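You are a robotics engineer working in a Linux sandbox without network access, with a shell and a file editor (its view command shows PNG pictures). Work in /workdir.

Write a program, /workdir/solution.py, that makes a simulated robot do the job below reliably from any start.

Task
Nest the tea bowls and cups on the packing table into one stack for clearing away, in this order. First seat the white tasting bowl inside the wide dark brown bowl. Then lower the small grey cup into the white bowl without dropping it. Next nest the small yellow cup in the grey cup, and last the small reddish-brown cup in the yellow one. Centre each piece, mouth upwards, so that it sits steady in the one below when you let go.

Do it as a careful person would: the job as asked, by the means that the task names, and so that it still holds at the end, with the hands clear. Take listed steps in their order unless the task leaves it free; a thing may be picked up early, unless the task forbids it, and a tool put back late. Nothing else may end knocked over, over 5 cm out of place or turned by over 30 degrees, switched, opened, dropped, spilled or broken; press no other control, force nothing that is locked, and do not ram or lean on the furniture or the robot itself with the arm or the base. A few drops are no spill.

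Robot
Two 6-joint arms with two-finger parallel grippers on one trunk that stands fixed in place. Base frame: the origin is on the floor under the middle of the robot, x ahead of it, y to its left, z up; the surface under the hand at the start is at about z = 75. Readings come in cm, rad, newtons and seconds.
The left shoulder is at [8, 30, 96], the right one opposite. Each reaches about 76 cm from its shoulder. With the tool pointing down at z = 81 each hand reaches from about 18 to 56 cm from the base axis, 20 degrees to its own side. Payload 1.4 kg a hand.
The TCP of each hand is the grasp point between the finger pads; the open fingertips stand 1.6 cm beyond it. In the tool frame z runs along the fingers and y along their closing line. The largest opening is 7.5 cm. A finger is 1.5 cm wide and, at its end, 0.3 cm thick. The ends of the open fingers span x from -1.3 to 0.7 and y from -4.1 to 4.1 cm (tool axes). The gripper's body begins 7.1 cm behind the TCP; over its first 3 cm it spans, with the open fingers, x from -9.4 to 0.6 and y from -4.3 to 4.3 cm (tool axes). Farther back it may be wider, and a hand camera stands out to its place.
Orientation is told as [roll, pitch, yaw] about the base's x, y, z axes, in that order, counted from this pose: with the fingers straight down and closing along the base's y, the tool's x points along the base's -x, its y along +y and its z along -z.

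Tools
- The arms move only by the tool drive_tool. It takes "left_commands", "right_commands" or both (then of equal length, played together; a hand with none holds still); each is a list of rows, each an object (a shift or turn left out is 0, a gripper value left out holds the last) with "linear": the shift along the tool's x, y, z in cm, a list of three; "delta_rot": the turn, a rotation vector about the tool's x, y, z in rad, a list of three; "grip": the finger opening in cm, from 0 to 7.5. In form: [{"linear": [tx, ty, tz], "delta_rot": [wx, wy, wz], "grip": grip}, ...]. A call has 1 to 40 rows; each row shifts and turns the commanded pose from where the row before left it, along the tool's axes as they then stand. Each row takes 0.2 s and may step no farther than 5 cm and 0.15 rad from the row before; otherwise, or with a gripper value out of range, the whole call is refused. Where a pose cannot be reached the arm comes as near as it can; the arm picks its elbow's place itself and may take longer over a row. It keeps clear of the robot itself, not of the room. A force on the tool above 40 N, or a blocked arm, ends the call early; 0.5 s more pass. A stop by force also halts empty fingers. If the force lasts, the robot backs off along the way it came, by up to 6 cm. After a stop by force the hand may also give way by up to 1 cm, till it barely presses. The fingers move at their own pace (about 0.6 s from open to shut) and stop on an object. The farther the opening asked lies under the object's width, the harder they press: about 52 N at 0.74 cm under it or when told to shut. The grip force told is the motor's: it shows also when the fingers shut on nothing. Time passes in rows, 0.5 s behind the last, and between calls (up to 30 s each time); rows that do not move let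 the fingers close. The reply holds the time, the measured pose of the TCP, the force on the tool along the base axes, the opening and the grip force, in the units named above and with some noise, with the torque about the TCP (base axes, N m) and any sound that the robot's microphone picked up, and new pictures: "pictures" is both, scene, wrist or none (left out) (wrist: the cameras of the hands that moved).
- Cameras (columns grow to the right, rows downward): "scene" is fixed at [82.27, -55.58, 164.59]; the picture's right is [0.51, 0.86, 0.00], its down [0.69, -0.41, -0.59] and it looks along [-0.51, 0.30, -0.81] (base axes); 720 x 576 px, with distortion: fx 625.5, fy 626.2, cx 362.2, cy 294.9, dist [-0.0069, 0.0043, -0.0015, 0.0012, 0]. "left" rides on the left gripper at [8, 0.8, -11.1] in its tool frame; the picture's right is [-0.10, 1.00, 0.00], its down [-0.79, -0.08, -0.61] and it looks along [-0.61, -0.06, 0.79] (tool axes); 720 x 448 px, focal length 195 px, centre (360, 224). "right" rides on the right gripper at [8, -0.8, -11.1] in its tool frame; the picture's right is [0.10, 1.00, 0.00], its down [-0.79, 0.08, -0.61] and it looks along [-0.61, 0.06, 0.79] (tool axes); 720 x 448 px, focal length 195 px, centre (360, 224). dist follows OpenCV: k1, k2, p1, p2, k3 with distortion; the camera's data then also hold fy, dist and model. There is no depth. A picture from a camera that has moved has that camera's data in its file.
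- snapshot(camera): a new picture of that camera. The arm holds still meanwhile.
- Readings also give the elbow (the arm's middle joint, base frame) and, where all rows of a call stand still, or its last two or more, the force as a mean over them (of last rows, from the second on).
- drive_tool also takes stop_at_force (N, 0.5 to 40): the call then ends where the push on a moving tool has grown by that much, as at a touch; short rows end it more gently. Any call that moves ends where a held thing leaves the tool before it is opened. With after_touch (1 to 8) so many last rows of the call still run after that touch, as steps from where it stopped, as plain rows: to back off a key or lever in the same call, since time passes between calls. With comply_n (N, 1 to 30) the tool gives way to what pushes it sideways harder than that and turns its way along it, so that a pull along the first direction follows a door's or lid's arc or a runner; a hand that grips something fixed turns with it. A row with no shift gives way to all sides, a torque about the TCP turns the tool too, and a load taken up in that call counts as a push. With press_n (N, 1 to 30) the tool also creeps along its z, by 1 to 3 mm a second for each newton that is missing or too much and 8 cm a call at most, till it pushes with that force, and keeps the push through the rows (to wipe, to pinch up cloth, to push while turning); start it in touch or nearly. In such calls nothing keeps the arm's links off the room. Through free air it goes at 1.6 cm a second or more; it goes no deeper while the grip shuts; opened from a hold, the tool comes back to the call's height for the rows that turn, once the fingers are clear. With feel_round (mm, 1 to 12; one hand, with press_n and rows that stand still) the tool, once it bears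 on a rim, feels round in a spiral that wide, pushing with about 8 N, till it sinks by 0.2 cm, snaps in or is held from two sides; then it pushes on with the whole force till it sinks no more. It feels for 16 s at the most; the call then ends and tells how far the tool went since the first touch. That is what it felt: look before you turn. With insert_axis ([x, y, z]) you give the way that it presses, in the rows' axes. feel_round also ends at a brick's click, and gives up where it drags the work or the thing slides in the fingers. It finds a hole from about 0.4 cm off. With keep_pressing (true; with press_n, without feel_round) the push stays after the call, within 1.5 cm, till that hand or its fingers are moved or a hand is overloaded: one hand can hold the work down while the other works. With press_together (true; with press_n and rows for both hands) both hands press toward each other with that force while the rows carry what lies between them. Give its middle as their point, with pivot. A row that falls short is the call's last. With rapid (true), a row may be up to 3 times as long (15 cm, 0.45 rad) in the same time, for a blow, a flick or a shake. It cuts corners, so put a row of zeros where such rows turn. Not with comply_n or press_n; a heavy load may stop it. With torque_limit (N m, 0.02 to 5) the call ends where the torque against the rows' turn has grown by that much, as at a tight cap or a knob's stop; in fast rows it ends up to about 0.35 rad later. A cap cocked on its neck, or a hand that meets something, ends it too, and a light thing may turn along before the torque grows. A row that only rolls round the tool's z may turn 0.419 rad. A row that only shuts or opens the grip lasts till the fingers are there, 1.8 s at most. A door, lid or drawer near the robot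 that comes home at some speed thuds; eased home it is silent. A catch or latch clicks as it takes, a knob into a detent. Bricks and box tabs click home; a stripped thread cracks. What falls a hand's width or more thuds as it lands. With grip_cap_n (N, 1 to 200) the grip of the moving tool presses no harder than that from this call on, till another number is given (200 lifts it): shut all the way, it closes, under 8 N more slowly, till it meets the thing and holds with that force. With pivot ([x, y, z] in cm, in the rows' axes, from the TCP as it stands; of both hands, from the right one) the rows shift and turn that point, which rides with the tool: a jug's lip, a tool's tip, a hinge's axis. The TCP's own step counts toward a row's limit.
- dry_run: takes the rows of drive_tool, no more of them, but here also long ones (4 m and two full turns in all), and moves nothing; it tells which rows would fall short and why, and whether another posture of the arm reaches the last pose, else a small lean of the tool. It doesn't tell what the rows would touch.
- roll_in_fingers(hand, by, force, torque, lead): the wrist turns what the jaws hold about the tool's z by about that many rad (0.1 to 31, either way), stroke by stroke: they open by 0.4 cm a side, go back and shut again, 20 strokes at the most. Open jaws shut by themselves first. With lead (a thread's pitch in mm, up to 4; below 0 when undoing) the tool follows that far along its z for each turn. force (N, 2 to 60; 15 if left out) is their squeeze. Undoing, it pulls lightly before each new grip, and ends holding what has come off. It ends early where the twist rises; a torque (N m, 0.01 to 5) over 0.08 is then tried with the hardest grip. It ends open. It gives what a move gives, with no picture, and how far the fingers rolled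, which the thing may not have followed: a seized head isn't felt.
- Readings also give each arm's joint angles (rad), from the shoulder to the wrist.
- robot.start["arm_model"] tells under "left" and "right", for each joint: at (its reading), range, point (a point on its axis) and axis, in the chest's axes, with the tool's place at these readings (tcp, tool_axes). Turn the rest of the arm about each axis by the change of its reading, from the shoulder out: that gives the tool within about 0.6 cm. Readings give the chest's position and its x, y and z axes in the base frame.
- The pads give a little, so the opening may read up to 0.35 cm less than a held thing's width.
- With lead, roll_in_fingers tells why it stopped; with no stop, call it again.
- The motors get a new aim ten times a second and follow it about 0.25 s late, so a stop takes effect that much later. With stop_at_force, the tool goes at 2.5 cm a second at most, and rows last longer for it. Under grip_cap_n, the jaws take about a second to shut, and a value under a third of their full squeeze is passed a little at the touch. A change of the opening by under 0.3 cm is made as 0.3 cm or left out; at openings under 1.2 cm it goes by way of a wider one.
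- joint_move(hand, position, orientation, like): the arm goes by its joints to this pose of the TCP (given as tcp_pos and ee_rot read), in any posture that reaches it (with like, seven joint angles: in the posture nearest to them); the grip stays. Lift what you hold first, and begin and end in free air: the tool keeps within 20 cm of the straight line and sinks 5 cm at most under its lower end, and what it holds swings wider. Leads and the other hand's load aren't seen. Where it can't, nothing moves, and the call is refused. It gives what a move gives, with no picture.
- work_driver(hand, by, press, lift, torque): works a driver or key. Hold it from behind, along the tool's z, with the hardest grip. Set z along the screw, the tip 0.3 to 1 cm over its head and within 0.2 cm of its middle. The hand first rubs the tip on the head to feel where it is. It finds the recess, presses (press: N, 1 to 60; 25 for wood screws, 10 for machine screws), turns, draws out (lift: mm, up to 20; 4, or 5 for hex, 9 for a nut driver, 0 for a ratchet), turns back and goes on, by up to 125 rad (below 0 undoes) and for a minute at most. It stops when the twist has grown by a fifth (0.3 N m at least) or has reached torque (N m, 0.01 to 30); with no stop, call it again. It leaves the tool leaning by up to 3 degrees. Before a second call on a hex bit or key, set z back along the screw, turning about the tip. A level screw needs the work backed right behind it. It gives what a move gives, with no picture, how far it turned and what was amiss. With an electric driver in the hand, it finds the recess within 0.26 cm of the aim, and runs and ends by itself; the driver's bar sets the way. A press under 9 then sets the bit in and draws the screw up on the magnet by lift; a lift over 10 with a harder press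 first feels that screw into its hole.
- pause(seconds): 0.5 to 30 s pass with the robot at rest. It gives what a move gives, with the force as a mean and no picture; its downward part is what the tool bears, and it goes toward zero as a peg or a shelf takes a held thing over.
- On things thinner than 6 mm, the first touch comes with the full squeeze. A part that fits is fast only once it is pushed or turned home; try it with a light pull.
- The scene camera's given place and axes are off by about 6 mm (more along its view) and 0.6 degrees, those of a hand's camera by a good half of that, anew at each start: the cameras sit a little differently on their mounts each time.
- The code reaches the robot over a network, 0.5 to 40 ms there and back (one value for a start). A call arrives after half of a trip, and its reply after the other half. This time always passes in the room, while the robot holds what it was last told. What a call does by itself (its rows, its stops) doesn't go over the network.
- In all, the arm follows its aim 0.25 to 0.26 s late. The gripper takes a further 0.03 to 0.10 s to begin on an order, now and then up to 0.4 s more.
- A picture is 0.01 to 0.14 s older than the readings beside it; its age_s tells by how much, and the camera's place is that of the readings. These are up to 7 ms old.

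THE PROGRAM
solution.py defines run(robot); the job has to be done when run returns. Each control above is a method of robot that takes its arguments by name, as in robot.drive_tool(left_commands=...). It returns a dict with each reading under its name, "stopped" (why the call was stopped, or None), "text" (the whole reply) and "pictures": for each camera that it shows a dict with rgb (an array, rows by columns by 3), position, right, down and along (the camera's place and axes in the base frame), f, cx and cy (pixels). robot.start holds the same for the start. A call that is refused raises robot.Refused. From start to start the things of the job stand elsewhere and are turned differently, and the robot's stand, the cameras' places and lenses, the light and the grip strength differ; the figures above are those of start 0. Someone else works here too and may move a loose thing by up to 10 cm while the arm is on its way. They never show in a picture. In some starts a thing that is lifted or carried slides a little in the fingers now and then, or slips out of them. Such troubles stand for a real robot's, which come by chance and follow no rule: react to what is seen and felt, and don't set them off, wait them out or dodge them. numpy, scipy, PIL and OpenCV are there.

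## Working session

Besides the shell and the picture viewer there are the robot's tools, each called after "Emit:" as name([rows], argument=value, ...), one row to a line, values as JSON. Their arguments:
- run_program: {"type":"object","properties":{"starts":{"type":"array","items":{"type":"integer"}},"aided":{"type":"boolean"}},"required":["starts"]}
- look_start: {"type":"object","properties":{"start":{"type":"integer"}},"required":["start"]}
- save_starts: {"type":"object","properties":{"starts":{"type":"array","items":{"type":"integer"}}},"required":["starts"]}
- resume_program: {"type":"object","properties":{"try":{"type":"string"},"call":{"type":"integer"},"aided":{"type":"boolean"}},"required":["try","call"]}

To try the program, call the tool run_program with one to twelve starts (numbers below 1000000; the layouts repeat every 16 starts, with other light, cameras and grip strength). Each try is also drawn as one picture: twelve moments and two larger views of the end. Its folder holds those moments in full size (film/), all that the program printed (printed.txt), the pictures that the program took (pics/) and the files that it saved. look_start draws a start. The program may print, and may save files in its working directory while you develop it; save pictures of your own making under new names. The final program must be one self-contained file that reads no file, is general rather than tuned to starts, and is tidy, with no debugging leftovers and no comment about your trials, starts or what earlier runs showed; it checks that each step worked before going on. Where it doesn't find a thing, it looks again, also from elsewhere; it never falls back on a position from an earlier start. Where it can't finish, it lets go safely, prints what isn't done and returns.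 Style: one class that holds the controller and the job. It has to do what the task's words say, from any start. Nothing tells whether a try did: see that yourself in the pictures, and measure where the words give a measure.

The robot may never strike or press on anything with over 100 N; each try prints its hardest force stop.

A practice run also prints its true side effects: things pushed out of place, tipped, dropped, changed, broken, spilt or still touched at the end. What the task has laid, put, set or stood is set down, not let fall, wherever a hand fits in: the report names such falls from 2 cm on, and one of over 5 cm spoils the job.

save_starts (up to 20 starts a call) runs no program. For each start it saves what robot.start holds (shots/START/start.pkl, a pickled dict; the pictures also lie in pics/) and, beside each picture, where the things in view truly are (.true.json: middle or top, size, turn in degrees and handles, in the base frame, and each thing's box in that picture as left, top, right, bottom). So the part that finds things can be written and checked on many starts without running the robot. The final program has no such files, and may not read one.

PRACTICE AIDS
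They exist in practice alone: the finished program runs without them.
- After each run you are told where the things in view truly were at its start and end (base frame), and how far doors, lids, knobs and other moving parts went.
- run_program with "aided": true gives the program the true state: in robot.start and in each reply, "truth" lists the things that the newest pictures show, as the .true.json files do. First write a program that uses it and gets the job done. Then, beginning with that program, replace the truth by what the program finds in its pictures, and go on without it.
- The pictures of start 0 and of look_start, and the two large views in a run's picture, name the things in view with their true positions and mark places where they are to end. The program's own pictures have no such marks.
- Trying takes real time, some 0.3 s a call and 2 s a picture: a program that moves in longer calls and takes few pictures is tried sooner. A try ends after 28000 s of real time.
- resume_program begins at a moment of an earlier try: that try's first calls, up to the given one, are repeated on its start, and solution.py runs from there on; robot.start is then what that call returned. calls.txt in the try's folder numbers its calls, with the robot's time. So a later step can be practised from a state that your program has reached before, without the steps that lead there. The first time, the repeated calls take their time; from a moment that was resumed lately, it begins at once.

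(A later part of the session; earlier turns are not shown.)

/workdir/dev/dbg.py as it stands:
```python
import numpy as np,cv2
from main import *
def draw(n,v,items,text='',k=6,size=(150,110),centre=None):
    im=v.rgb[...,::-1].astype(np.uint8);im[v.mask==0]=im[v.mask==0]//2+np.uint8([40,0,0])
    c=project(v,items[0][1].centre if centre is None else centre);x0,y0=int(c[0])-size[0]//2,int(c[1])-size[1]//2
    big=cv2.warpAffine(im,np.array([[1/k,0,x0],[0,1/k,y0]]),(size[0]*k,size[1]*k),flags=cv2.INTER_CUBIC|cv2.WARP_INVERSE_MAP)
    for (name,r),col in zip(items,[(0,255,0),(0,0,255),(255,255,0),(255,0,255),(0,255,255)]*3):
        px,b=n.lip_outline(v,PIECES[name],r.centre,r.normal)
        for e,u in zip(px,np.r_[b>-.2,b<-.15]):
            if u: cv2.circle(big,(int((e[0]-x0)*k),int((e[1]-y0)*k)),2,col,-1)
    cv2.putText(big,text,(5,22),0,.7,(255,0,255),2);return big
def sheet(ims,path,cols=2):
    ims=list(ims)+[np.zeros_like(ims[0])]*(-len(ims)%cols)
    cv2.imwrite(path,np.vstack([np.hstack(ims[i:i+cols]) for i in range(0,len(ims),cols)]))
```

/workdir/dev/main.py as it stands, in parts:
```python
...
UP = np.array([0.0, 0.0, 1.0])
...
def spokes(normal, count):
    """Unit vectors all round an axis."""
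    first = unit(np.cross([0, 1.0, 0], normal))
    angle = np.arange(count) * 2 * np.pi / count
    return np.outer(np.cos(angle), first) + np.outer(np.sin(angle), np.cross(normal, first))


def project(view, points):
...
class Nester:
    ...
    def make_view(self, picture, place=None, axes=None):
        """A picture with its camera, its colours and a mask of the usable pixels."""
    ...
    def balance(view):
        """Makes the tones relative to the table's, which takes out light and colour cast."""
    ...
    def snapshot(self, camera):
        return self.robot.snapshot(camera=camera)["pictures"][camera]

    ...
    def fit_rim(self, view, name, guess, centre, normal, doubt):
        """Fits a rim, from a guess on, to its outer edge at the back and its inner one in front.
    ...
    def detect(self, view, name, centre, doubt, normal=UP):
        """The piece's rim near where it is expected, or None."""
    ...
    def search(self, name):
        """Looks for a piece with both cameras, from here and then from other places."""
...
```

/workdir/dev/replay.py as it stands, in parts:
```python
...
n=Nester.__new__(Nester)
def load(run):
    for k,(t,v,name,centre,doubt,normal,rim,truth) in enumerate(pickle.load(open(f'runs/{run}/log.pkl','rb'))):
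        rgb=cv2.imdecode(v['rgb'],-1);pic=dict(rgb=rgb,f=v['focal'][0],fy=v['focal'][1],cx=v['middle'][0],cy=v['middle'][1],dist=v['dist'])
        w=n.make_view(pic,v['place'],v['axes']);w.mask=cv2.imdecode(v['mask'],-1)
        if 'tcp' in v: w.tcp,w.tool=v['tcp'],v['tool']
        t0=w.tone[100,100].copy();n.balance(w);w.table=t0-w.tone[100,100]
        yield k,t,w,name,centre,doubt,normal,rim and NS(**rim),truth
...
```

View /workdir/tmp/s.png

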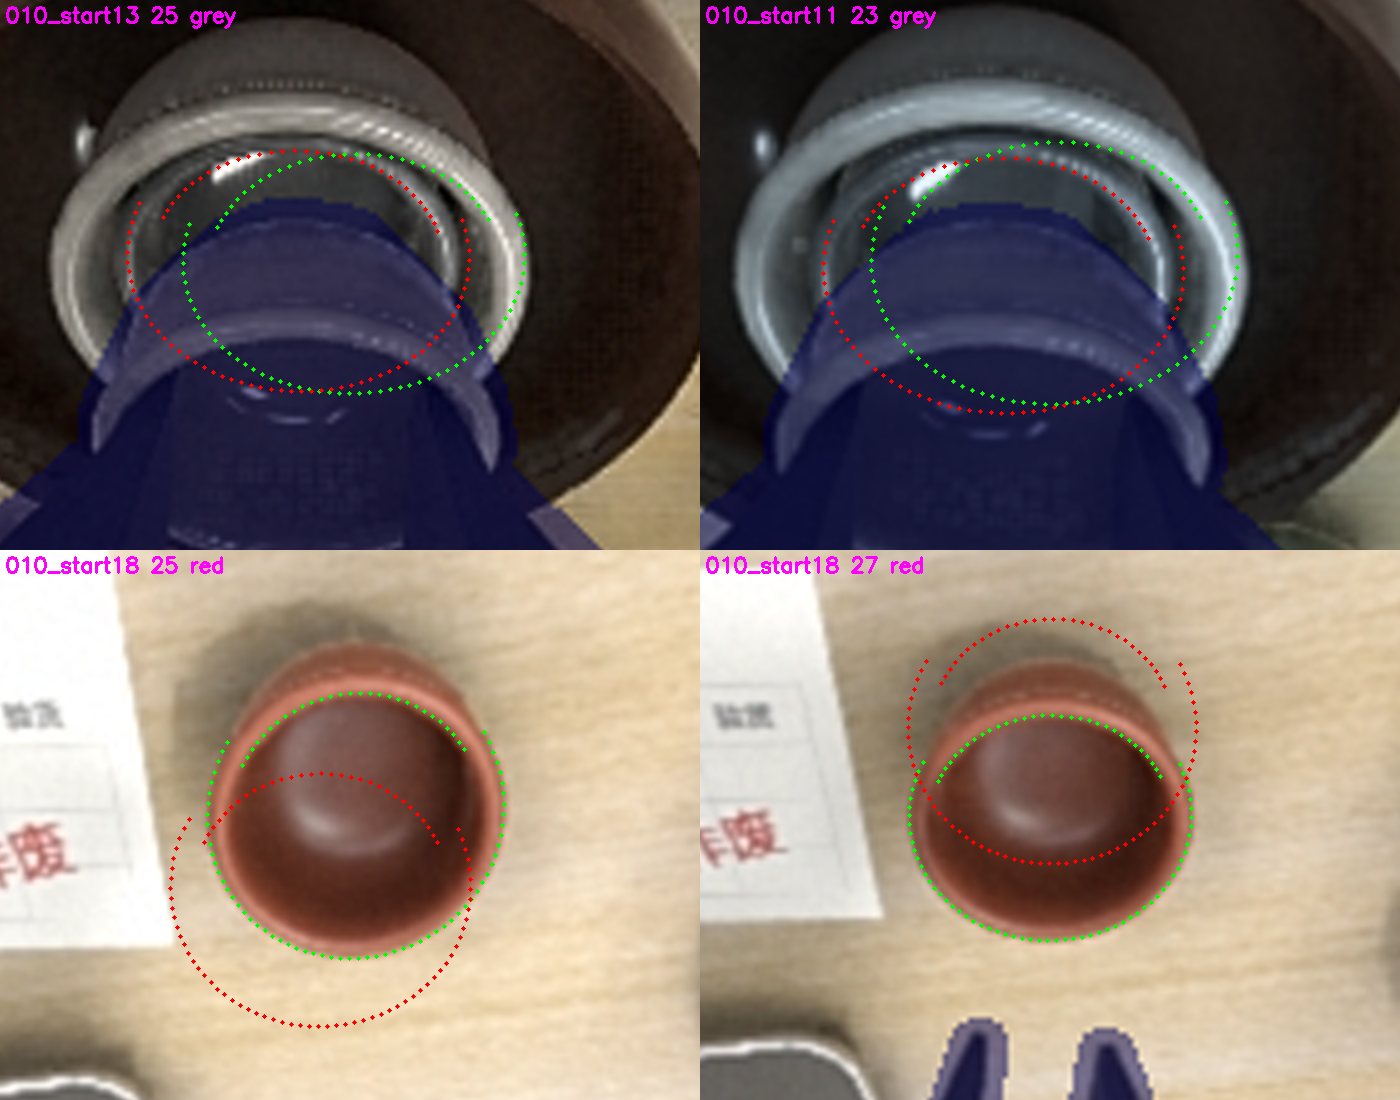

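```bash
cd /workdir && python - <<'E'
import sys,json,glob
sys.path.insert(0,'dev')
from replay import *
for k,t,w,name,centre,doubt,normal,old,truth in load('010_start18'):
    if k in (24,25,26,27,28):
        print(k,t,name,w.tcp,w.place,w.axes[:,2],[ (x['centre'],x.get('box')) for x in truth if x['name']=='tea cup'][-1:])
        if k>24:
          c=np.array([57.1,-46.3,78.18]);px=project(w,c+3*spokes(UP,40));print('   proj',px.min(0),px.max(0))
for f in sorted(glob.glob('runs/010_start18/pics/*right.json'))[-9:]:
    j=json.load(open(f));print(f[-16:],{k:j[k] for k in j if k in('position','along','age_s')})
E
sed -e 's/ L \[\[.*//' runs/010_start18/printed.txt | grep -E "see " | cut -c1-150
```

```text
24 118.2 yellow [ 40.04 -35.76  87.56] [ 29.05 -34.97  95.7 ] [ 0.82 -0.07 -0.57] [([57.1, -46.3, 76.7], None)]
25 121.6 red [ 56.5  -46.72  88.12] [ 45.73 -44.2   96.21] [ 0.8  -0.2  -0.57] [([57.1, -46.3, 76.7], None)]
   proj [341.08 112.63] [400.67 167.27]
26 125.3 red [ 56.29 -45.96  80.27] [ 45.38 -43.49  88.19] [ 0.81 -0.2  -0.56] [([57.1, -46.3, 76.7], None)]
   proj [323.78 175.53] [399.53 224.93]
27 129.7 red [ 55.75 -45.79  87.34] [ 45.07 -43.41  95.59] [ 0.79 -0.19 -0.58] [([57.1, -46.3, 76.7], None)]
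   proj [333.81 128.65] [391.97 179.22]
28 133.1 red [ 57.52 -45.97  81.58] [ 46.53 -43.47  89.37] [ 0.81 -0.2  -0.55] [([57.1, -46.3, 76.7], None)]
   proj [321.46 147.41] [398.72 205.08]
s/074_right.json {'position': [28.89, -35.1, 91.68], 'along': [0.8063, -0.0528, -0.5893], 'age_s': 0.104}
s/084_right.json {'position': [29.27, -34.94, 95.97], 'along': [0.8042, -0.0644, -0.5909], 'age_s': 0.124}
s/086_right.json {'position': [45.96, -44.2, 96.48], 'along': [0.7864, -0.191, -0.5874], 'age_s': 0.118}
s/089_right.json {'position': [45.67, -43.49, 88.55], 'along': [0.7921, -0.1871, -0.5811], 'age_s': 0.126}
s/092_right.json {'position': [45.37, -43.41, 95.94], 'along': [0.7755, -0.1807, -0.605], 'age_s': 0.131}
s/095_right.json {'position': [46.82, -43.46, 89.73], 'along': [0.7983, -0.1895, -0.5717], 'age_s': 0.115}
s/104_right.json {'position': [29.24, -34.75, 97.05], 'along': [0.7967, -0.0759, -0.5996], 'age_s': 0.131}
s/106_right.json {'position': [28.91, -34.98, 93.82], 'along': [0.8105, -0.0557, -0.5831], 'age_s': 0.127}
s/115_right.json {'position': [28.82, -34.96, 95.71], 'along': [0.7971, -0.0769, -0.5988], 'age_s': 0.115}
   #-1 see brown [ 39.86 -36.08  81.13] d= n=[0.4 1.2] q=0.66 seen=1.00 sag=[0. 0.]
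   #-1 see white [ 38.81 -15.34  79.2 ] d= n=[-0.1  0.2] q=0.90 seen=1.00 sag=[0. 0.]
   #-1 see grey [ 58.61 -21.    78.1 ] d= n=[-0.2  0.5] q=0.92 seen=1.00 sag=[0. 0.]
   #-1 see yellow [ 38.1  -53.08  77.97] d= n=[-0.6 -4. ] q=0.80 seen=1.00 sag=[0. 0.]
   #-1 see red [ 56.82 -46.73  78.07] d= n=[-0.3  0.2] q=0.93 seen=1.00 sag=[0. 0.]
   #0 see white [ 38.95 -14.99  78.9 ] d=[ 0.14  0.35 -0.5 ] n=[ 1.5 -0.7] q=0.94 seen=1.00 sag=[0. 0.]
   #1 see white [ 39.08 -15.18  78.93] d=[-0.1  -0.08  0.02] n=[0.1 0.1] q=0.80 seen=0.87 sag=[-1.3 -1.1]
   #2 see white [ 39.83 -35.81  88.87] d=[-0.03  0.02 -0.06] n=[-0.3 -0.3] q=0.87 seen=0.67 tool=[-0.34  0.02  0.55] sag=[-1.3 -1.2]
   #3 see brown [ 40.04 -36.13  80.65] d=[ 0.18 -0.05 -0.35] n=[0.  0.1] q=0.69 seen=0.59 sag=[-1.3 -1.2]
   #4 see white [ 39.9  -36.08  86.19] d=[-0.01  0.02  0.  ] n=[ 0.1 -0.2] q=0.92 seen=0.66 tool=[-0.34  0.02  0.55] sag=[-1.2 -1.2]
   #5 see brown [ 40.12 -36.1   80.63] d=[ 0.08  0.02 -0.03] n=[0.  0.2] q=0.66 seen=0.58 sag=[-1.2 -1.2]
   #6 see white [ 40.02 -36.01  84.23] d=[-0.03  0.05  0.03] n=[ 0.7 -0.3] q=0.76 seen=0.68 tool=[-0.32  0.04  0.51] sag=[-1.  -1.2]
   #7 see brown [ 40.17 -35.86  80.63] d=[0.04 0.22 0.  ] n=[0.1 0.3] q=0.66 seen=0.56 sag=[-1.  -1.2]
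   #8 see white [ 40.01 -35.93  79.68] d=[-0.11 -0.17  0.11] n=[ 0.3 -0.1] q=0.94 seen=1.00 sag=[-0.7 -1.2]
   #9 see grey [ 58.85 -20.42  77.71] d=[ 0.24  0.58 -0.47] n=[-0.1 -0.1] q=0.86 seen=1.00 sag=[-0.7 -1.2]
   #10 see grey [ 58.98 -20.41  77.67] d=[ 0.15  0.03 -0.03] n=[0.  0.1] q=0.65 seen=0.85 sag=[-0.8 -1.1]
   #11 see grey [ 40.19 -35.92  88.66] d=[-0.02 -0.01  0.16] n=[-0.   0.7] q=0.89 seen=0.47 tool=[-0.4  -0.01  0.4 ] sag=[-0.7 -1.2]
   #12 see white [ 39.94 -35.9   79.7 ] d=[-0.07  0.03  0.01] n=[0.5 0.1] q=0.97 seen=0.83 sag=[-0.7 -1.2]
   #13 see grey [ 39.94 -35.92  84.08] d=[-0.04  0.   -0.01] n=[0.4 0.8] q=0.85 seen=0.46 tool=[-0.38  0.01  0.4 ] sag=[-0.7 -1.2]
   #14 see white [ 39.99 -35.87  79.63] d=[ 0.05  0.03 -0.07] n=[0.4 0.2] q=0.81 seen=0.67 sag=[-0.7 -1.2]
   #15 see grey [ 39.87 -35.86  82.  ] d=[-0.02  0.    0.04] n=[-1.4 -0.5] q=0.86 seen=0.46 tool=[-0.41  0.02  0.37] sag=[-0.7 -1.2]
   #16 see white [ 40.   -35.91  79.61] d=[ 0.01 -0.05 -0.02] n=[-0.2  0.5] q=0.77 seen=0.63 sag=[-0.7 -1.2]
   #17 see grey [ 40.24 -35.99  78.79] d=[ 0.01 -0.1  -0.11] n=[-0.6 -0.5] q=0.86 seen=1.00 sag=[-0.7 -1.2]
   #18 see yellow [ 38.68 -52.79  77.83] d=[ 0.58  0.29 -0.35] n=[-0. -0.] q=0.74 seen=1.00 sag=[-0.7 -1.2]
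   #19 see yellow [ 38.84 -52.51  77.86] d=[0.16 0.28 0.04] n=[0.1 0.1] q=0.68 seen=0.83 sag=[-0.8 -1.2]
   #20 see yellow [ 40.42 -35.99  88.21] d=[-0.03 -0.02  0.03] n=[0.6 1.8] q=0.76 seen=0.46 tool=[-0.37 -0.03  0.46] sag=[-0.7 -1.2]
   #21 see grey [ 40.29 -35.85  78.76] d=[ 0.05  0.14 -0.03] n=[-0.7 -0.3] q=0.89 seen=0.91 sag=[-0.7 -1.2]
   #22 see yellow [ 40.2  -35.84  82.91] d=[-0.02 -0.05 -0.06] n=[1.3 1.2] q=0.83 seen=0.45 tool=[-0.38 -0.02  0.53] sag=[-0.7 -1.2]
   #23 see grey [ 40.26 -35.94  78.72] d=[-0.03 -0.09 -0.04] n=[-1.  -0.2] q=0.77 seen=0.59 sag=[-0.7 -1.2]
   #24 see yellow [ 40.27 -35.86  80.81] d=[-0.03  0.1   0.13] n=[-2.5 -1.3] q=0.73 seen=1.00 sag=[-0.7 -1.2]
   #25 see red [ 56.28 -45.92  76.67] d=[-0.54  0.81 -1.51] n=[ 0.5 -0. ] q=0.94 seen=1.00 sag=[-0.7 -1.2]
   #27 see red [ 57.64 -46.18  77.8 ] d=[ 1.26 -0.26  1.13] n=[-1.   1.2] q=0.95 seen=1.00 sag=[-0.5 -1.7]
   #28 see red [ 57.57 -45.99  77.77] d=[-0.07  0.18 -0.02] n=[-0.7  1.2] q=0.88 seen=0.88 sag=[-0.5 -1.7]
   #29 see red [ 40.44 -35.8   88.14] d=[0.02 0.02 0.06] n=[1.5 1.1] q=0.91 seen=0.45 tool=[-0.4   0.02  0.53] sag=[-0.5 -1.7]
   #30 see yellow [ 40.34 -35.84  80.77] d=[ 0.07  0.03 -0.04] n=[-2.5 -1.3] q=0.79 seen=0.75 sag=[-0.5 -1.7]
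   #31 see red [ 40.32 -35.74  85.13] d=[ 0.01 -0.   -0.01] n=[0.2 0. ] q=0.85 seen=0.45 tool=[-0.41  0.02  0.55] sag=[-0.5 -1.7]
   #32 see yellow [ 40.27 -35.99  80.75] d=[-0.07 -0.16 -0.01] n=[-2.5 -0.8] q=0.74 seen=0.62 sag=[-0.5 -1.7]
   #33 see red [ 40.24 -35.94  82.92] d=[-0.12  0.12  0.29] n=[-0.7 -0.2] q=0.82 seen=0.86 sag=[-0.5 -1.7]
```

```bash
cd /workdir && python - <<'E'
import sys,json,glob
sys.path.insert(0,'dev')
from replay import *
for k,t,w,name,centre,doubt,normal,old,truth in load('010_start18'):
    if k in (9,18,25,27,28):
        r=n.fit_rim(w,name,old.centre,old.centre,UP,(2,2,.3));print(k,r.centre,np.degrees(r.normal[:2]),r.match, w.tool.T@(r.centre-w.tcp))
E
python - <<'E'
import cv2,numpy as np
a=[cv2.imread(f'/workdir/runs/010_start18/pics/{k}_right.png') for k in('086','089','092','095')]
cv2.imwrite('/workdir/tmp/s.png',np.vstack([np.hstack(a[:2]),np.hstack(a[2:])]))
E
cat runs/010_start18/pics/086_right.json | head -c 600; grep -n -B2 -A4 "121.6" runs/010_start18/calls.txt
```

```text
9 [ 59.02 -20.37  77.42] [-1.97 -1.33] 0.9361008441367538 [ 2.86  0.47 10.8 ]
18 [ 38.7  -52.8   77.78] [-0.39 -0.07] 0.930410692681905 [1.73 0.69 9.38]
25 [ 56.27 -45.92  76.67] [1.58 0.84] 0.9674136196493419 [ 3.89  0.73 10.77]
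27 [ 57.61 -46.17  77.84] [-0.89  1.72] 0.9525523048145165 [0.93 0.23 9.65]
28 [ 57.57 -45.99  77.78] [-0.64  1.19] 0.8720832285061434 [1.2  0.08 3.61]
{"position": [45.96, -44.2, 96.48], "right": [0.2219, 0.9749, -0.02], "down": [0.5765, -0.1146, 0.8091], "along": [0.7864, -0.191, -0.5874], "f": 194.6, "cx": 360.0, "cy": 224.0, "age_s": 0.118}66-66 118.2 s drive_tool
67-67 118.2 s snapshot
68:68 121.6 s drive_tool
69-69 121.7 s snapshot
70-70 125.3 s drive_tool
71-71 125.3 s snapshot
72-72 128.2 s drive_tool
```

View /workdir/tmp/s.png

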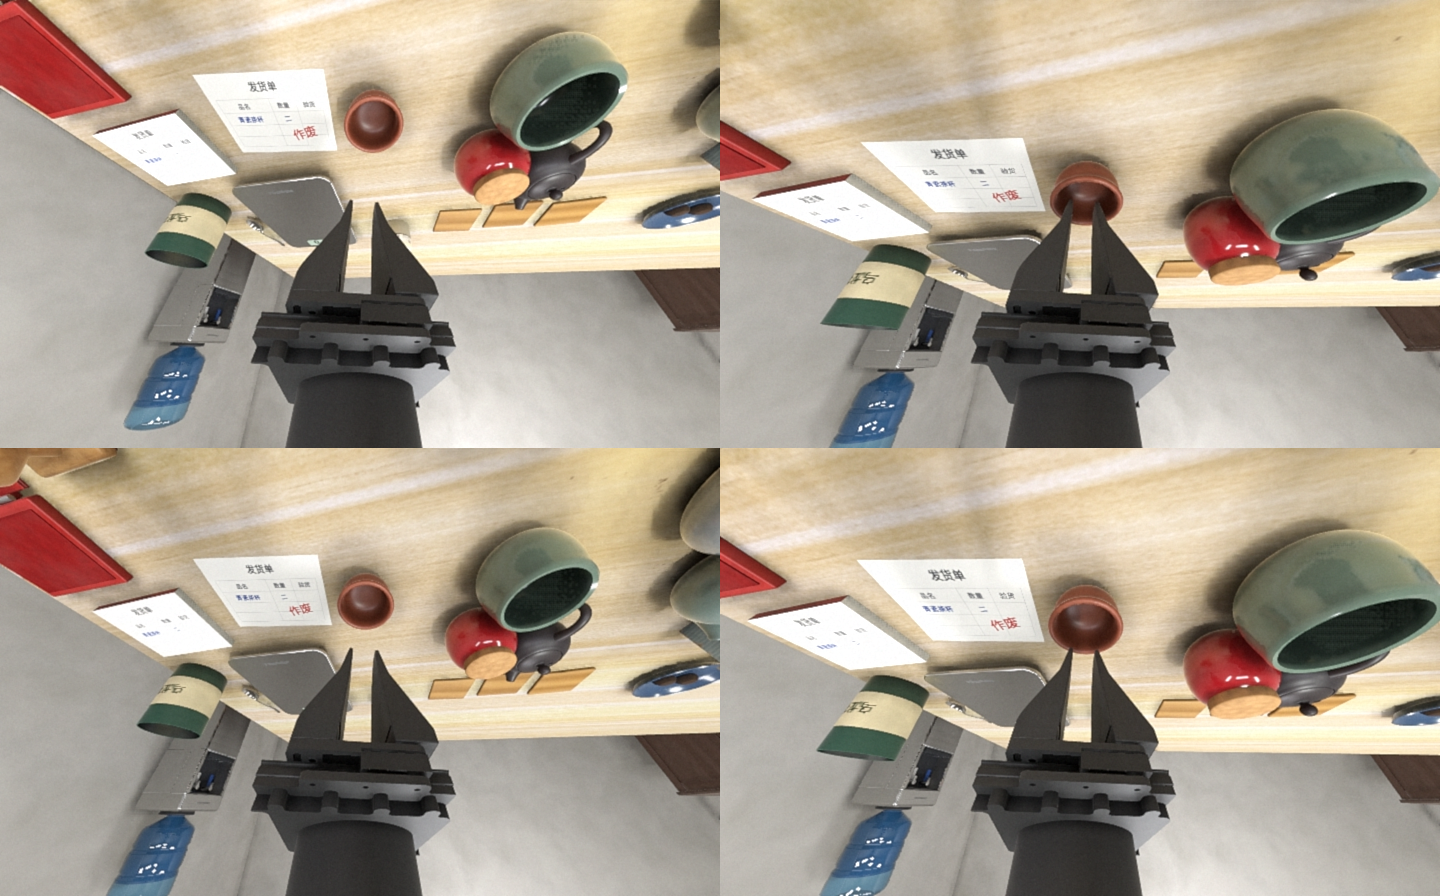

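```bash
cd /workdir && cat dev/main.py > solution.py && cat >> solution.py <<'E'

def run(robot):
    np.set_printoptions(precision=2, suppress=True, linewidth=200)
    s = Nester.__new__(Nester); s.robot = robot
    print(robot.start['clock'], robot.start['right_tcp_pos'], robot.start['right_ee_rot'])
    for i in range(8):
        r = robot.snapshot(camera='right'); p = r['pictures']['right']
        v = s.make_view(p); s.balance(v)
        rim = s.detect(v, 'red', np.array([57, -46, 78.]), (5, 1, .1))
        print(r.get('clock'), p['age_s'], p['position'], p['along'], rim and (rim.centre, np.degrees(rim.normal[:2])))
        if i > 2: robot.pause(seconds=0.5)
E
```

```text
(no output)
```

Emit:
resume_program(try="010_start18", call=68)

```text
start 18: the program ran to its end; ended at 134 s after 13 calls; force stops 0; side effects: none; picture: runs/011_start18/film.png
truly, at the start (base frame, cm): tasting bowl middle [39.0, -15.0, 77.3], turned 90.0 degrees; slop bowl middle [40.0, -36.0, 78.1], turned -156.0 degrees; tea cup middle [58.8, -20.6, 76.7], turned 90.0 degrees; tea cup middle [38.4, -52.8, 76.7], turned 106.0 degrees; tea cup middle [57.1, -46.3, 76.7], turned 29.0 degrees; display turntable plug middle [37.0, 49.0, 85.0], turned 90.0 degrees; display turntable cord middle [40.6, 44.8, 76.6]; turntable plate middle [53.5, 37.0, 79.0], turned to -0.0 degrees (shut 0.0, open 360.0); tea cloth middle [41.9, 11.4, 75.1], its own corners [[48.0, -0.8, 75.1], [51.4, 20.6, 75.1], [36.4, 23.2, 75.1], [33.0, 1.8, 75.2]], 100% lying open; display turntable middle [54.8, 37.0, 76.7], turned 90.0 degrees; teapot lid middle [52.5, -17.0, 81.0], turned 122.0 degrees; tea jar middle [56.7, -31.3, 78.3], turned 90.0 degrees; teapot middle [51.9,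 -17.7, 77.8], turned 52.0 degrees; rubber stamp middle [42.0, -65.0, 78.9], turned 90.0 degrees; cork stopper middle [64.1, -33.3, 81.6], turned 90.0 degrees; worn gift box lid middle [60.7, 5.3, 82.0], turned 92.0 degrees
truly, at the end (base frame, cm): tasting bowl middle [39.9, -35.9, 77.9], turned 59.0 degrees; slop bowl middle [40.0, -36.0, 78.1], turned -156.0 degrees; tea cup middle [40.1, -36.0, 77.8], turned 71.0 degrees; tea cup middle [40.1, -36.0, 79.7], turned 132.0 degrees; tea cup middle [57.1, -46.3, 76.7], turned 29.0 degrees; old order slip middle [56.0, -57.5, 75.0], its own corners [[59.6, -64.5, 75.0], [61.4, -51.7, 75.0], [52.5, -50.4, 75.0], [50.7, -63.3, 75.0]], 100% lying open; cork stopper middle [64.1, -33.3, 81.6], turned 90.0 degrees; tea jar middle [56.7, -31.3, 78.3], turned 90.0 degrees; tea caddy middle [64.1, -33.3, 78.2], turned 90.0 degrees; clay teapot lid middle [66.9, -26.2, 80.7], turned 90.0 degrees; rubber stamp middle [42.0, -65.0, 78.9], turned 90.0 degrees; display turntable plug middle [37.0, 49.0, 85.0], turned 90.0 degrees; clay teapot middle [65.9, -26.0, 77.7], turned -16.0 degrees; tea scale middle [75.0, -62.0, 75.9], turned 90.0 degrees; dial middle [82.0, -45.0, 79.8], turned to 0.0 degrees (shut 0.0, open 355.0); tea timer middle [82.0, -45.0, 76.7], turned 90.0 degrees
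truly, parts that move: turntable plate turns from 0 (shut) to 360 (open) degrees: -0 at the start, -0 to -0 on the way, -0 at the end; ink pad lid turns from 0 (shut) to 180 (open) degrees: 180 at the start, 180 to 180 on the way, 180 at the end; dial turns from 0 (shut) to 355 (open) degrees: 0 at the start, 0 to 0 on the way, 0 at the end
121.6 [56.48, -46.73, 88.13] [0.009, -0.283, -0.319]
None 0.118 [ 45.97 -44.2   96.48] [ 0.79 -0.19 -0.59] (array([ 56.16, -45.57,  76.76]), array([ 2.63, -0.3 ]))
None 0.099 [ 45.89 -44.19  96.34] [ 0.78 -0.19 -0.59] (array([ 57.36, -46.06,  77.86]), array([0.58, 0.5 ]))
None 0.114 [ 45.89 -44.19  96.34] [ 0.78 -0.19 -0.59] (array([ 57.36, -46.06,  77.86]), array([0.59, 0.54]))
None 0.115 [ 45.89 -44.2   96.33] [ 0.78 -0.19 -0.59] (array([ 57.36, -46.07,  77.86]), array([0.65, 0.18]))
None 0.111 [ 45.88 -44.2   96.32] [ 0.78 -0.19 -0.6 ] (array([ 57.36, -46.06,  77.87]), array([0.8 , 0.52]))
None 0.113 [ 45.87 -44.21  96.31] [ 0.78 -0.19 -0.6 ] (array([ 57.36, -46.06,  77.87]), array([0.68, 0.37]))
None 0.102 [ 45.87 -44.21  96.3 ] [ 0.78 -0.19 -0.6 ] (array([ 57.36, -46.05,  77.88]), array([0.71, 0.51]))
None 0.124 [ 45.86 -44.19  96.3 ] [ 0.78 -0.19 -0.6 ] (array([ 57.38, -46.03,  77.87]), array([0.49, 0.47]))
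```

```bash
cd /workdir && python - <<'E'
import re,glob,sys,pickle,numpy as np
np.set_printoptions(precision=2,suppress=True,linewidth=200)
for d in sorted(glob.glob('runs/009*')+glob.glob('runs/010*')):
    out=[];cur=None
    for l in open(d+'/printed.txt'):
        m=re.search(r'grip ([\d.]+) -> ([\d.]+)',l)
        if m:
            if float(m[1])>5: cur=[float(m[2])]
            elif cur: out.append(f'{cur[0]:.2f}->{cur[-1]:.2f} (jump {np.abs(np.diff(cur)).max():.2f})');cur=None
        m=re.search(r'op=([\d.]+)',l)
        if m and cur: cur.append(float(m[1]))
    print(d[5:],out)
R={}
for d in sorted(glob.glob('runs/009*')+glob.glob('runs/010*')):
    L=pickle.load(open(d+'/log.pkl','rb'));row=[]
    for a,b in zip(L,L[1:]):
        if a[0]==b[0] and a[2]=='white' and b[2]=='brown' and a[6] and b[6]:
            T={t['name']:np.array(t['centre']) for t in a[7] if 'centre' in t}
            e=(b[6]['centre']-a[6]['centre'])[:2]-(T['slop bowl']-T['tasting bowl'])[:2];row.append(e)
    print(d[5:],np.array(row[-3:]).ravel());R[d]=np.array(row[-3:]).ravel()
A=np.array(list(R.values()));print(A.mean(0),A.std(0))
E
```

```text
009_start3 ['5.33->5.35 (jump 0.02)', '3.89->3.96 (jump 0.03)', '3.77->3.79 (jump 0.02)', '3.70->3.72 (jump 0.02)']
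009_start4 ['5.35->5.40 (jump 0.03)', '3.82->3.84 (jump 0.02)', '3.58->3.60 (jump 0.02)', '3.50->3.58 (jump 0.03)']
009_start8 ['5.43->5.49 (jump 0.03)', '3.25->3.56 (jump 0.17)', '3.61->3.67 (jump 0.03)', '3.61->3.64 (jump 0.03)']
010_start10 ['5.38->5.41 (jump 0.03)', '3.68->3.81 (jump 0.07)', '3.68->3.71 (jump 0.03)', '3.52->3.58 (jump 0.03)']
010_start11 ['5.26->5.38 (jump 0.02)', '3.17->3.34 (jump 0.03)', '3.81->3.86 (jump 0.02)', '3.78->3.81 (jump 0.02)', '3.66->3.71 (jump 0.02)']
010_start12 ['5.41->5.44 (jump 0.03)', '3.84->3.88 (jump 0.04)', '3.71->3.77 (jump 0.03)', '3.64->3.67 (jump 0.03)']
010_start13 ['5.54->5.58 (jump 0.02)', '3.44->3.53 (jump 0.03)', '3.67->3.73 (jump 0.02)', '3.67->3.73 (jump 0.02)', '3.71->3.78 (jump 0.02)']
010_start14 ['5.45->5.47 (jump 0.02)', '3.62->3.74 (jump 0.05)', '3.74->3.79 (jump 0.03)', '3.70->3.74 (jump 0.02)']
010_start15 ['5.35->5.42 (jump 0.04)', '3.57->3.71 (jump 0.04)', '3.85->3.88 (jump 0.03)', '3.60->3.67 (jump 0.04)']
010_start17 ['5.44->5.48 (jump 0.04)', '3.68->3.76 (jump 0.04)', '3.76->3.80 (jump 0.04)', '3.84->3.84 (jump 0.00)']
010_start18 ['5.50->5.60 (jump 0.04)', '3.58->3.65 (jump 0.04)', '3.65->3.68 (jump 0.03)', '3.65->3.68 (jump 0.03)']
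010_start5 ['5.36->5.44 (jump 0.04)', '3.71->3.78 (jump 0.04)', '3.64->3.67 (jump 0.03)', '3.71->3.74 (jump 0.03)']
010_start6 ['5.38->5.42 (jump 0.02)', '3.76->3.82 (jump 0.02)', '3.62->3.66 (jump 0.02)', '3.54->3.62 (jump 0.03)']
010_start7 ['5.49->5.52 (jump 0.03)', '3.61->3.67 (jump 0.03)', '3.47->3.61 (jump 0.03)', '3.75->3.81 (jump 0.03)']
010_start9 ['5.31->5.34 (jump 0.03)', '3.65->3.68 (jump 0.03)', '3.78->3.81 (jump 0.03)', '3.52->3.58 (jump 0.03)']
009_start3 [ 0.01 -0.09  0.03 -0.02  0.07 -0.01]
009_start4 [-0.08 -0.05 -0.08 -0.01 -0.03  0.06]
009_start8 [-0.03 -0.03 -0.07  0.06  0.06  0.11]
010_start10 [-0.01 -0.11 -0.02 -0.07  0.12  0.01]
010_start11 [-0.05 -0.08  0.01 -0.02  0.1  -0.04]
010_start12 [-0.07 -0.12 -0.04 -0.07 -0.06 -0.02]
010_start13 [-0.18 -0.15 -0.07 -0.13  0.02 -0.08]
010_start14 [-0.06 -0.06  0.02 -0.06  0.11  0.04]
010_start15 [-0.08 -0.03 -0.03 -0.03  0.01 -0.03]
010_start17 [-0.25 -0.08 -0.38 -0.08 -0.26 -0.01]
010_start18 [-0.19 -0.22 -0.17 -0.12 -0.05 -0.15]
010_start5 [-0.15 -0.19 -0.09 -0.16  0.03 -0.05]
010_start6 [-0.05 -0.07 -0.05 -0.04  0.04  0.02]
010_start7 [-0.22 -0.   -0.22  0.02 -0.07 -0.02]
010_start9 [-0.24 -0.14 -0.08 -0.03 -0.06  0.12]
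[-0.11 -0.09 -0.08 -0.05  0.   -0.  ] [0.08 0.06 0.1  0.06 0.09 0.07]
```

```bash
cd /workdir && f(){ sed -e 's/ L \[\[.*//' -e "s/('tasti', //; s/('slop ', //; s/, ('tea c.*//g" runs/$1/printed.txt | awk "/$2/{p=1} p{print} /$3/{if(p)exit}" | cut -c1-150 | tail -n $4; }; f 010_start5 "PLACE \('white" "off centre" 20; f 010_start15 "PLACE \('white" "off centre" 20;  grep TRUE runs/010_start15/printed.txt | cut -c1-45 | uniq | tail -5;  grep TRUE runs/010_start5/printed.txt | cut -c1-45 | uniq | tail -5
```

```text
   #6 see white [ 40.11 -34.06  86.23] d=[ 0.01  0.07 -0.01] n=[ 0.2 -0.3] q=0.86 seen=0.59 tool=[-0.45  0.06  0.27] sag=[-0.5 -2.9]
   #7 see brown [ 40.22 -34.12  80.59] d=[-0.01  0.02 -0.  ] n=[0.1 0.2] q=0.70 seen=0.59 sag=[-0.5 -2.9]
  t=40.2 n=6 pt=[ 40.19 -34.1   84.15] lag=[-0.1  -0.06  0.17] lean=17 F=[ 0.1 -0.2  0.8] op=5.4
      move [ 0.12 -0.07 -2.07] err [-0.03  0.   -0.04] tilt [-0.  -0.2]
   TRUE [[40.0, -34.3, 82.6], 0), [40.1, -34.2, 78.1], 0)
   #8 see white [ 40.15 -34.13  84.22] d=[-0.06  0.03  0.06] n=[0.1 0.6] q=0.82 seen=0.57 tool=[-0.4   0.01  0.19] sag=[-0.4 -2.9]
   #9 see brown [ 40.29 -34.08  80.62] d=[0.06 0.02 0.03] n=[0.1 0.2] q=0.69 seen=0.58 sag=[-0.4 -2.9]
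  t=43.1 n=9 pt=[ 40.24 -34.11  80.37] lag=[-0.11 -0.11  0.18] lean=17 F=[ 1.1 -0.8  0.1] op=5.4
      move [ 0.17  0.07 -3.85] err [-0.05 -0.04  0.01] tilt [0.1 0. ]
  t=44.0 n=2 pt=[ 40.22 -34.07  80.1 ] lag=[-0.13 -0.07  0.21] lean=16 F=[ 0.4 -0.3  1.2] op=5.4
  t=45.0 n=2 pt=[ 40.13 -34.05  79.7 ] lag=[-0.22 -0.05  0.11] lean=16 F=[0.5 0.  1.3] op=5.4
  t=45.9 n=2 pt=[ 40.17 -34.07  79.5 ] lag=[-0.18 -0.07  0.21] lean=16 F=[-0.2  0.   1.5] op=5.4
  t=46.8 n=2 pt=[ 40.26 -34.09  79.45] lag=[-0.09 -0.09  0.46] lean=17 F=[0.1 0.6 2.2] op=5.4
  t=47.7 n=2 pt=[ 40.27 -34.06  79.44] lag=[-0.08 -0.06  0.75] lean=17 F=[-0.7 -0.5  6.7] op=5.44
  t=48.9 grip 3.2 -> 3.2 pt=[ 40.42 -34.09  77.59]
  t=51.6 n=11 pt=[ 40.57 -34.    86.2 ] lag=[-0.3   0.07 -0.65] lean=17 F=[-0.3 -0.8 -2.4] op=3.2
      move [0.   0.   8.41] err [0.15 0.09 0.2 ] tilt [-0.4  0.1]
   TRUE [[40.1, -34.2, 77.9], 0), [40.1, -34.2, 78.1], 0)
   #10 see white [ 40.27 -34.08  79.53] d=[ 0.   -0.03  0.09] n=[-0.4 -0.1] q=0.95 seen=1.00 sag=[-0.2 -3. ]
white bowl in brown bowl: 0.0 cm off centre, -0.2 cm above its seat, tilted 0 degrees
   #4 see white [ 41.69 -34.85  86.65] d=[ 0.01  0.02 -0.02] n=[0.5 0.3] q=0.82 seen=0.58 tool=[-0.47  0.01  0.25] sag=[-1.4  2.3]
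   #5 see brown [ 42.06 -34.98  81.28] d=[ 0.02 -0.05 -0.  ] n=[0.1 0.1] q=0.72 seen=0.56 sag=[-1.4  2.3]
  t=33.0 n=5 pt=[ 41.97 -34.91  84.81] lag=[-0.09  0.1   0.24] lean=16 F=[ 1.   0.5 -0.1] op=5.39
      move [ 0.35 -0.12 -1.76] err [-0.1   0.06 -0.06] tilt [0.3 0. ]
   TRUE [[41.7, -34.7, 82.6], 1), [41.9, -34.7, 78.1], 0)
   #6 see white [ 41.88 -34.92  84.85] d=[-0.05  0.01  0.04] n=[0.6 0.3] q=0.86 seen=0.60 tool=[-0.42 -0.    0.19] sag=[-1.2  2.2]
   #7 see brown [ 42.09 -34.94  81.27] d=[ 0.02  0.02 -0.01] n=[0.1 0.1] q=0.72 seen=0.58 sag=[-1.2  2.2]
  t=35.8 n=9 pt=[ 42.08 -34.94  81.1 ] lag=[-0.03  0.05  0.34] lean=17 F=[-0.3 -0.1  0.8] op=5.42
      move [ 0.18 -0.02 -3.84] err [-0.01 -0.01  0.08] tilt [ 0.  -0.2]
  t=36.7 n=2 pt=[ 41.98 -34.93  80.65] lag=[-0.13  0.06  0.19] lean=17 F=[-0.3  0.5  0.5] op=5.42
  t=37.6 n=2 pt=[ 41.9  -34.9   80.28] lag=[-0.21  0.09  0.12] lean=17 F=[-0.2  0.5  0.6] op=5.42
  t=38.5 n=2 pt=[ 41.92 -34.89  80.2 ] lag=[-0.19  0.1   0.34] lean=17 F=[-1.7  0.3  1.6] op=5.42
  t=39.4 n=2 pt=[ 41.93 -34.9   80.17] lag=[-0.18  0.09  0.61] lean=17 F=[ 0.7 -0.3  2.6] op=5.42
  t=40.4 n=2 pt=[ 42.01 -34.94  80.13] lag=[-0.1   0.05  0.87] lean=17 F=[-1.2  0.3  6.9] op=5.42
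  t=41.5 grip 3.2 -> 3.22 pt=[ 42.15 -34.92  78.11]
  t=44.2 n=11 pt=[ 42.2  -34.83  86.18] lag=[-0.27  0.02 -0.52] lean=17 F=[-3.3  0.4 -2.6] op=3.22
      move [0.   0.   7.89] err [0.06 0.09 0.18] tilt [-0.4  0. ]
   TRUE [[41.8, -34.7, 77.9], 0), [41.9, -34.7, 78.1], 0)
   #8 see white [ 42.03 -34.73  80.21] d=[0.02 0.22 0.08] n=[-0.4  0.1] q=0.95 seen=1.00 sag=[-1.1  2.1]
white bowl in brown bowl: 0.2 cm off centre, -0.2 cm above its seat, tilted 0 degrees
   TRUE [('tasti', [42.1, -34.1, 86.8], 1), (
   TRUE [('tasti', [41.5, -34.6, 84.4], 1), (
   TRUE [('tasti', [41.7, -34.7, 82.6], 1), (
   TRUE [('tasti', [41.8, -34.7, 77.9], 0), (
   TRUE [('tasti', [41.9, -34.2, 77.9], 0), (
   TRUE [('tasti', [39.5, -34.7, 87.3], 1), (
   TRUE [('tasti', [39.9, -34.3, 84.7], 0), (
   TRUE [('tasti', [40.0, -34.3, 82.6], 0), (
   TRUE [('tasti', [40.1, -34.2, 77.9], 0), (
   TRUE [('tasti', [40.3, -33.7, 77.9], 0), (
```

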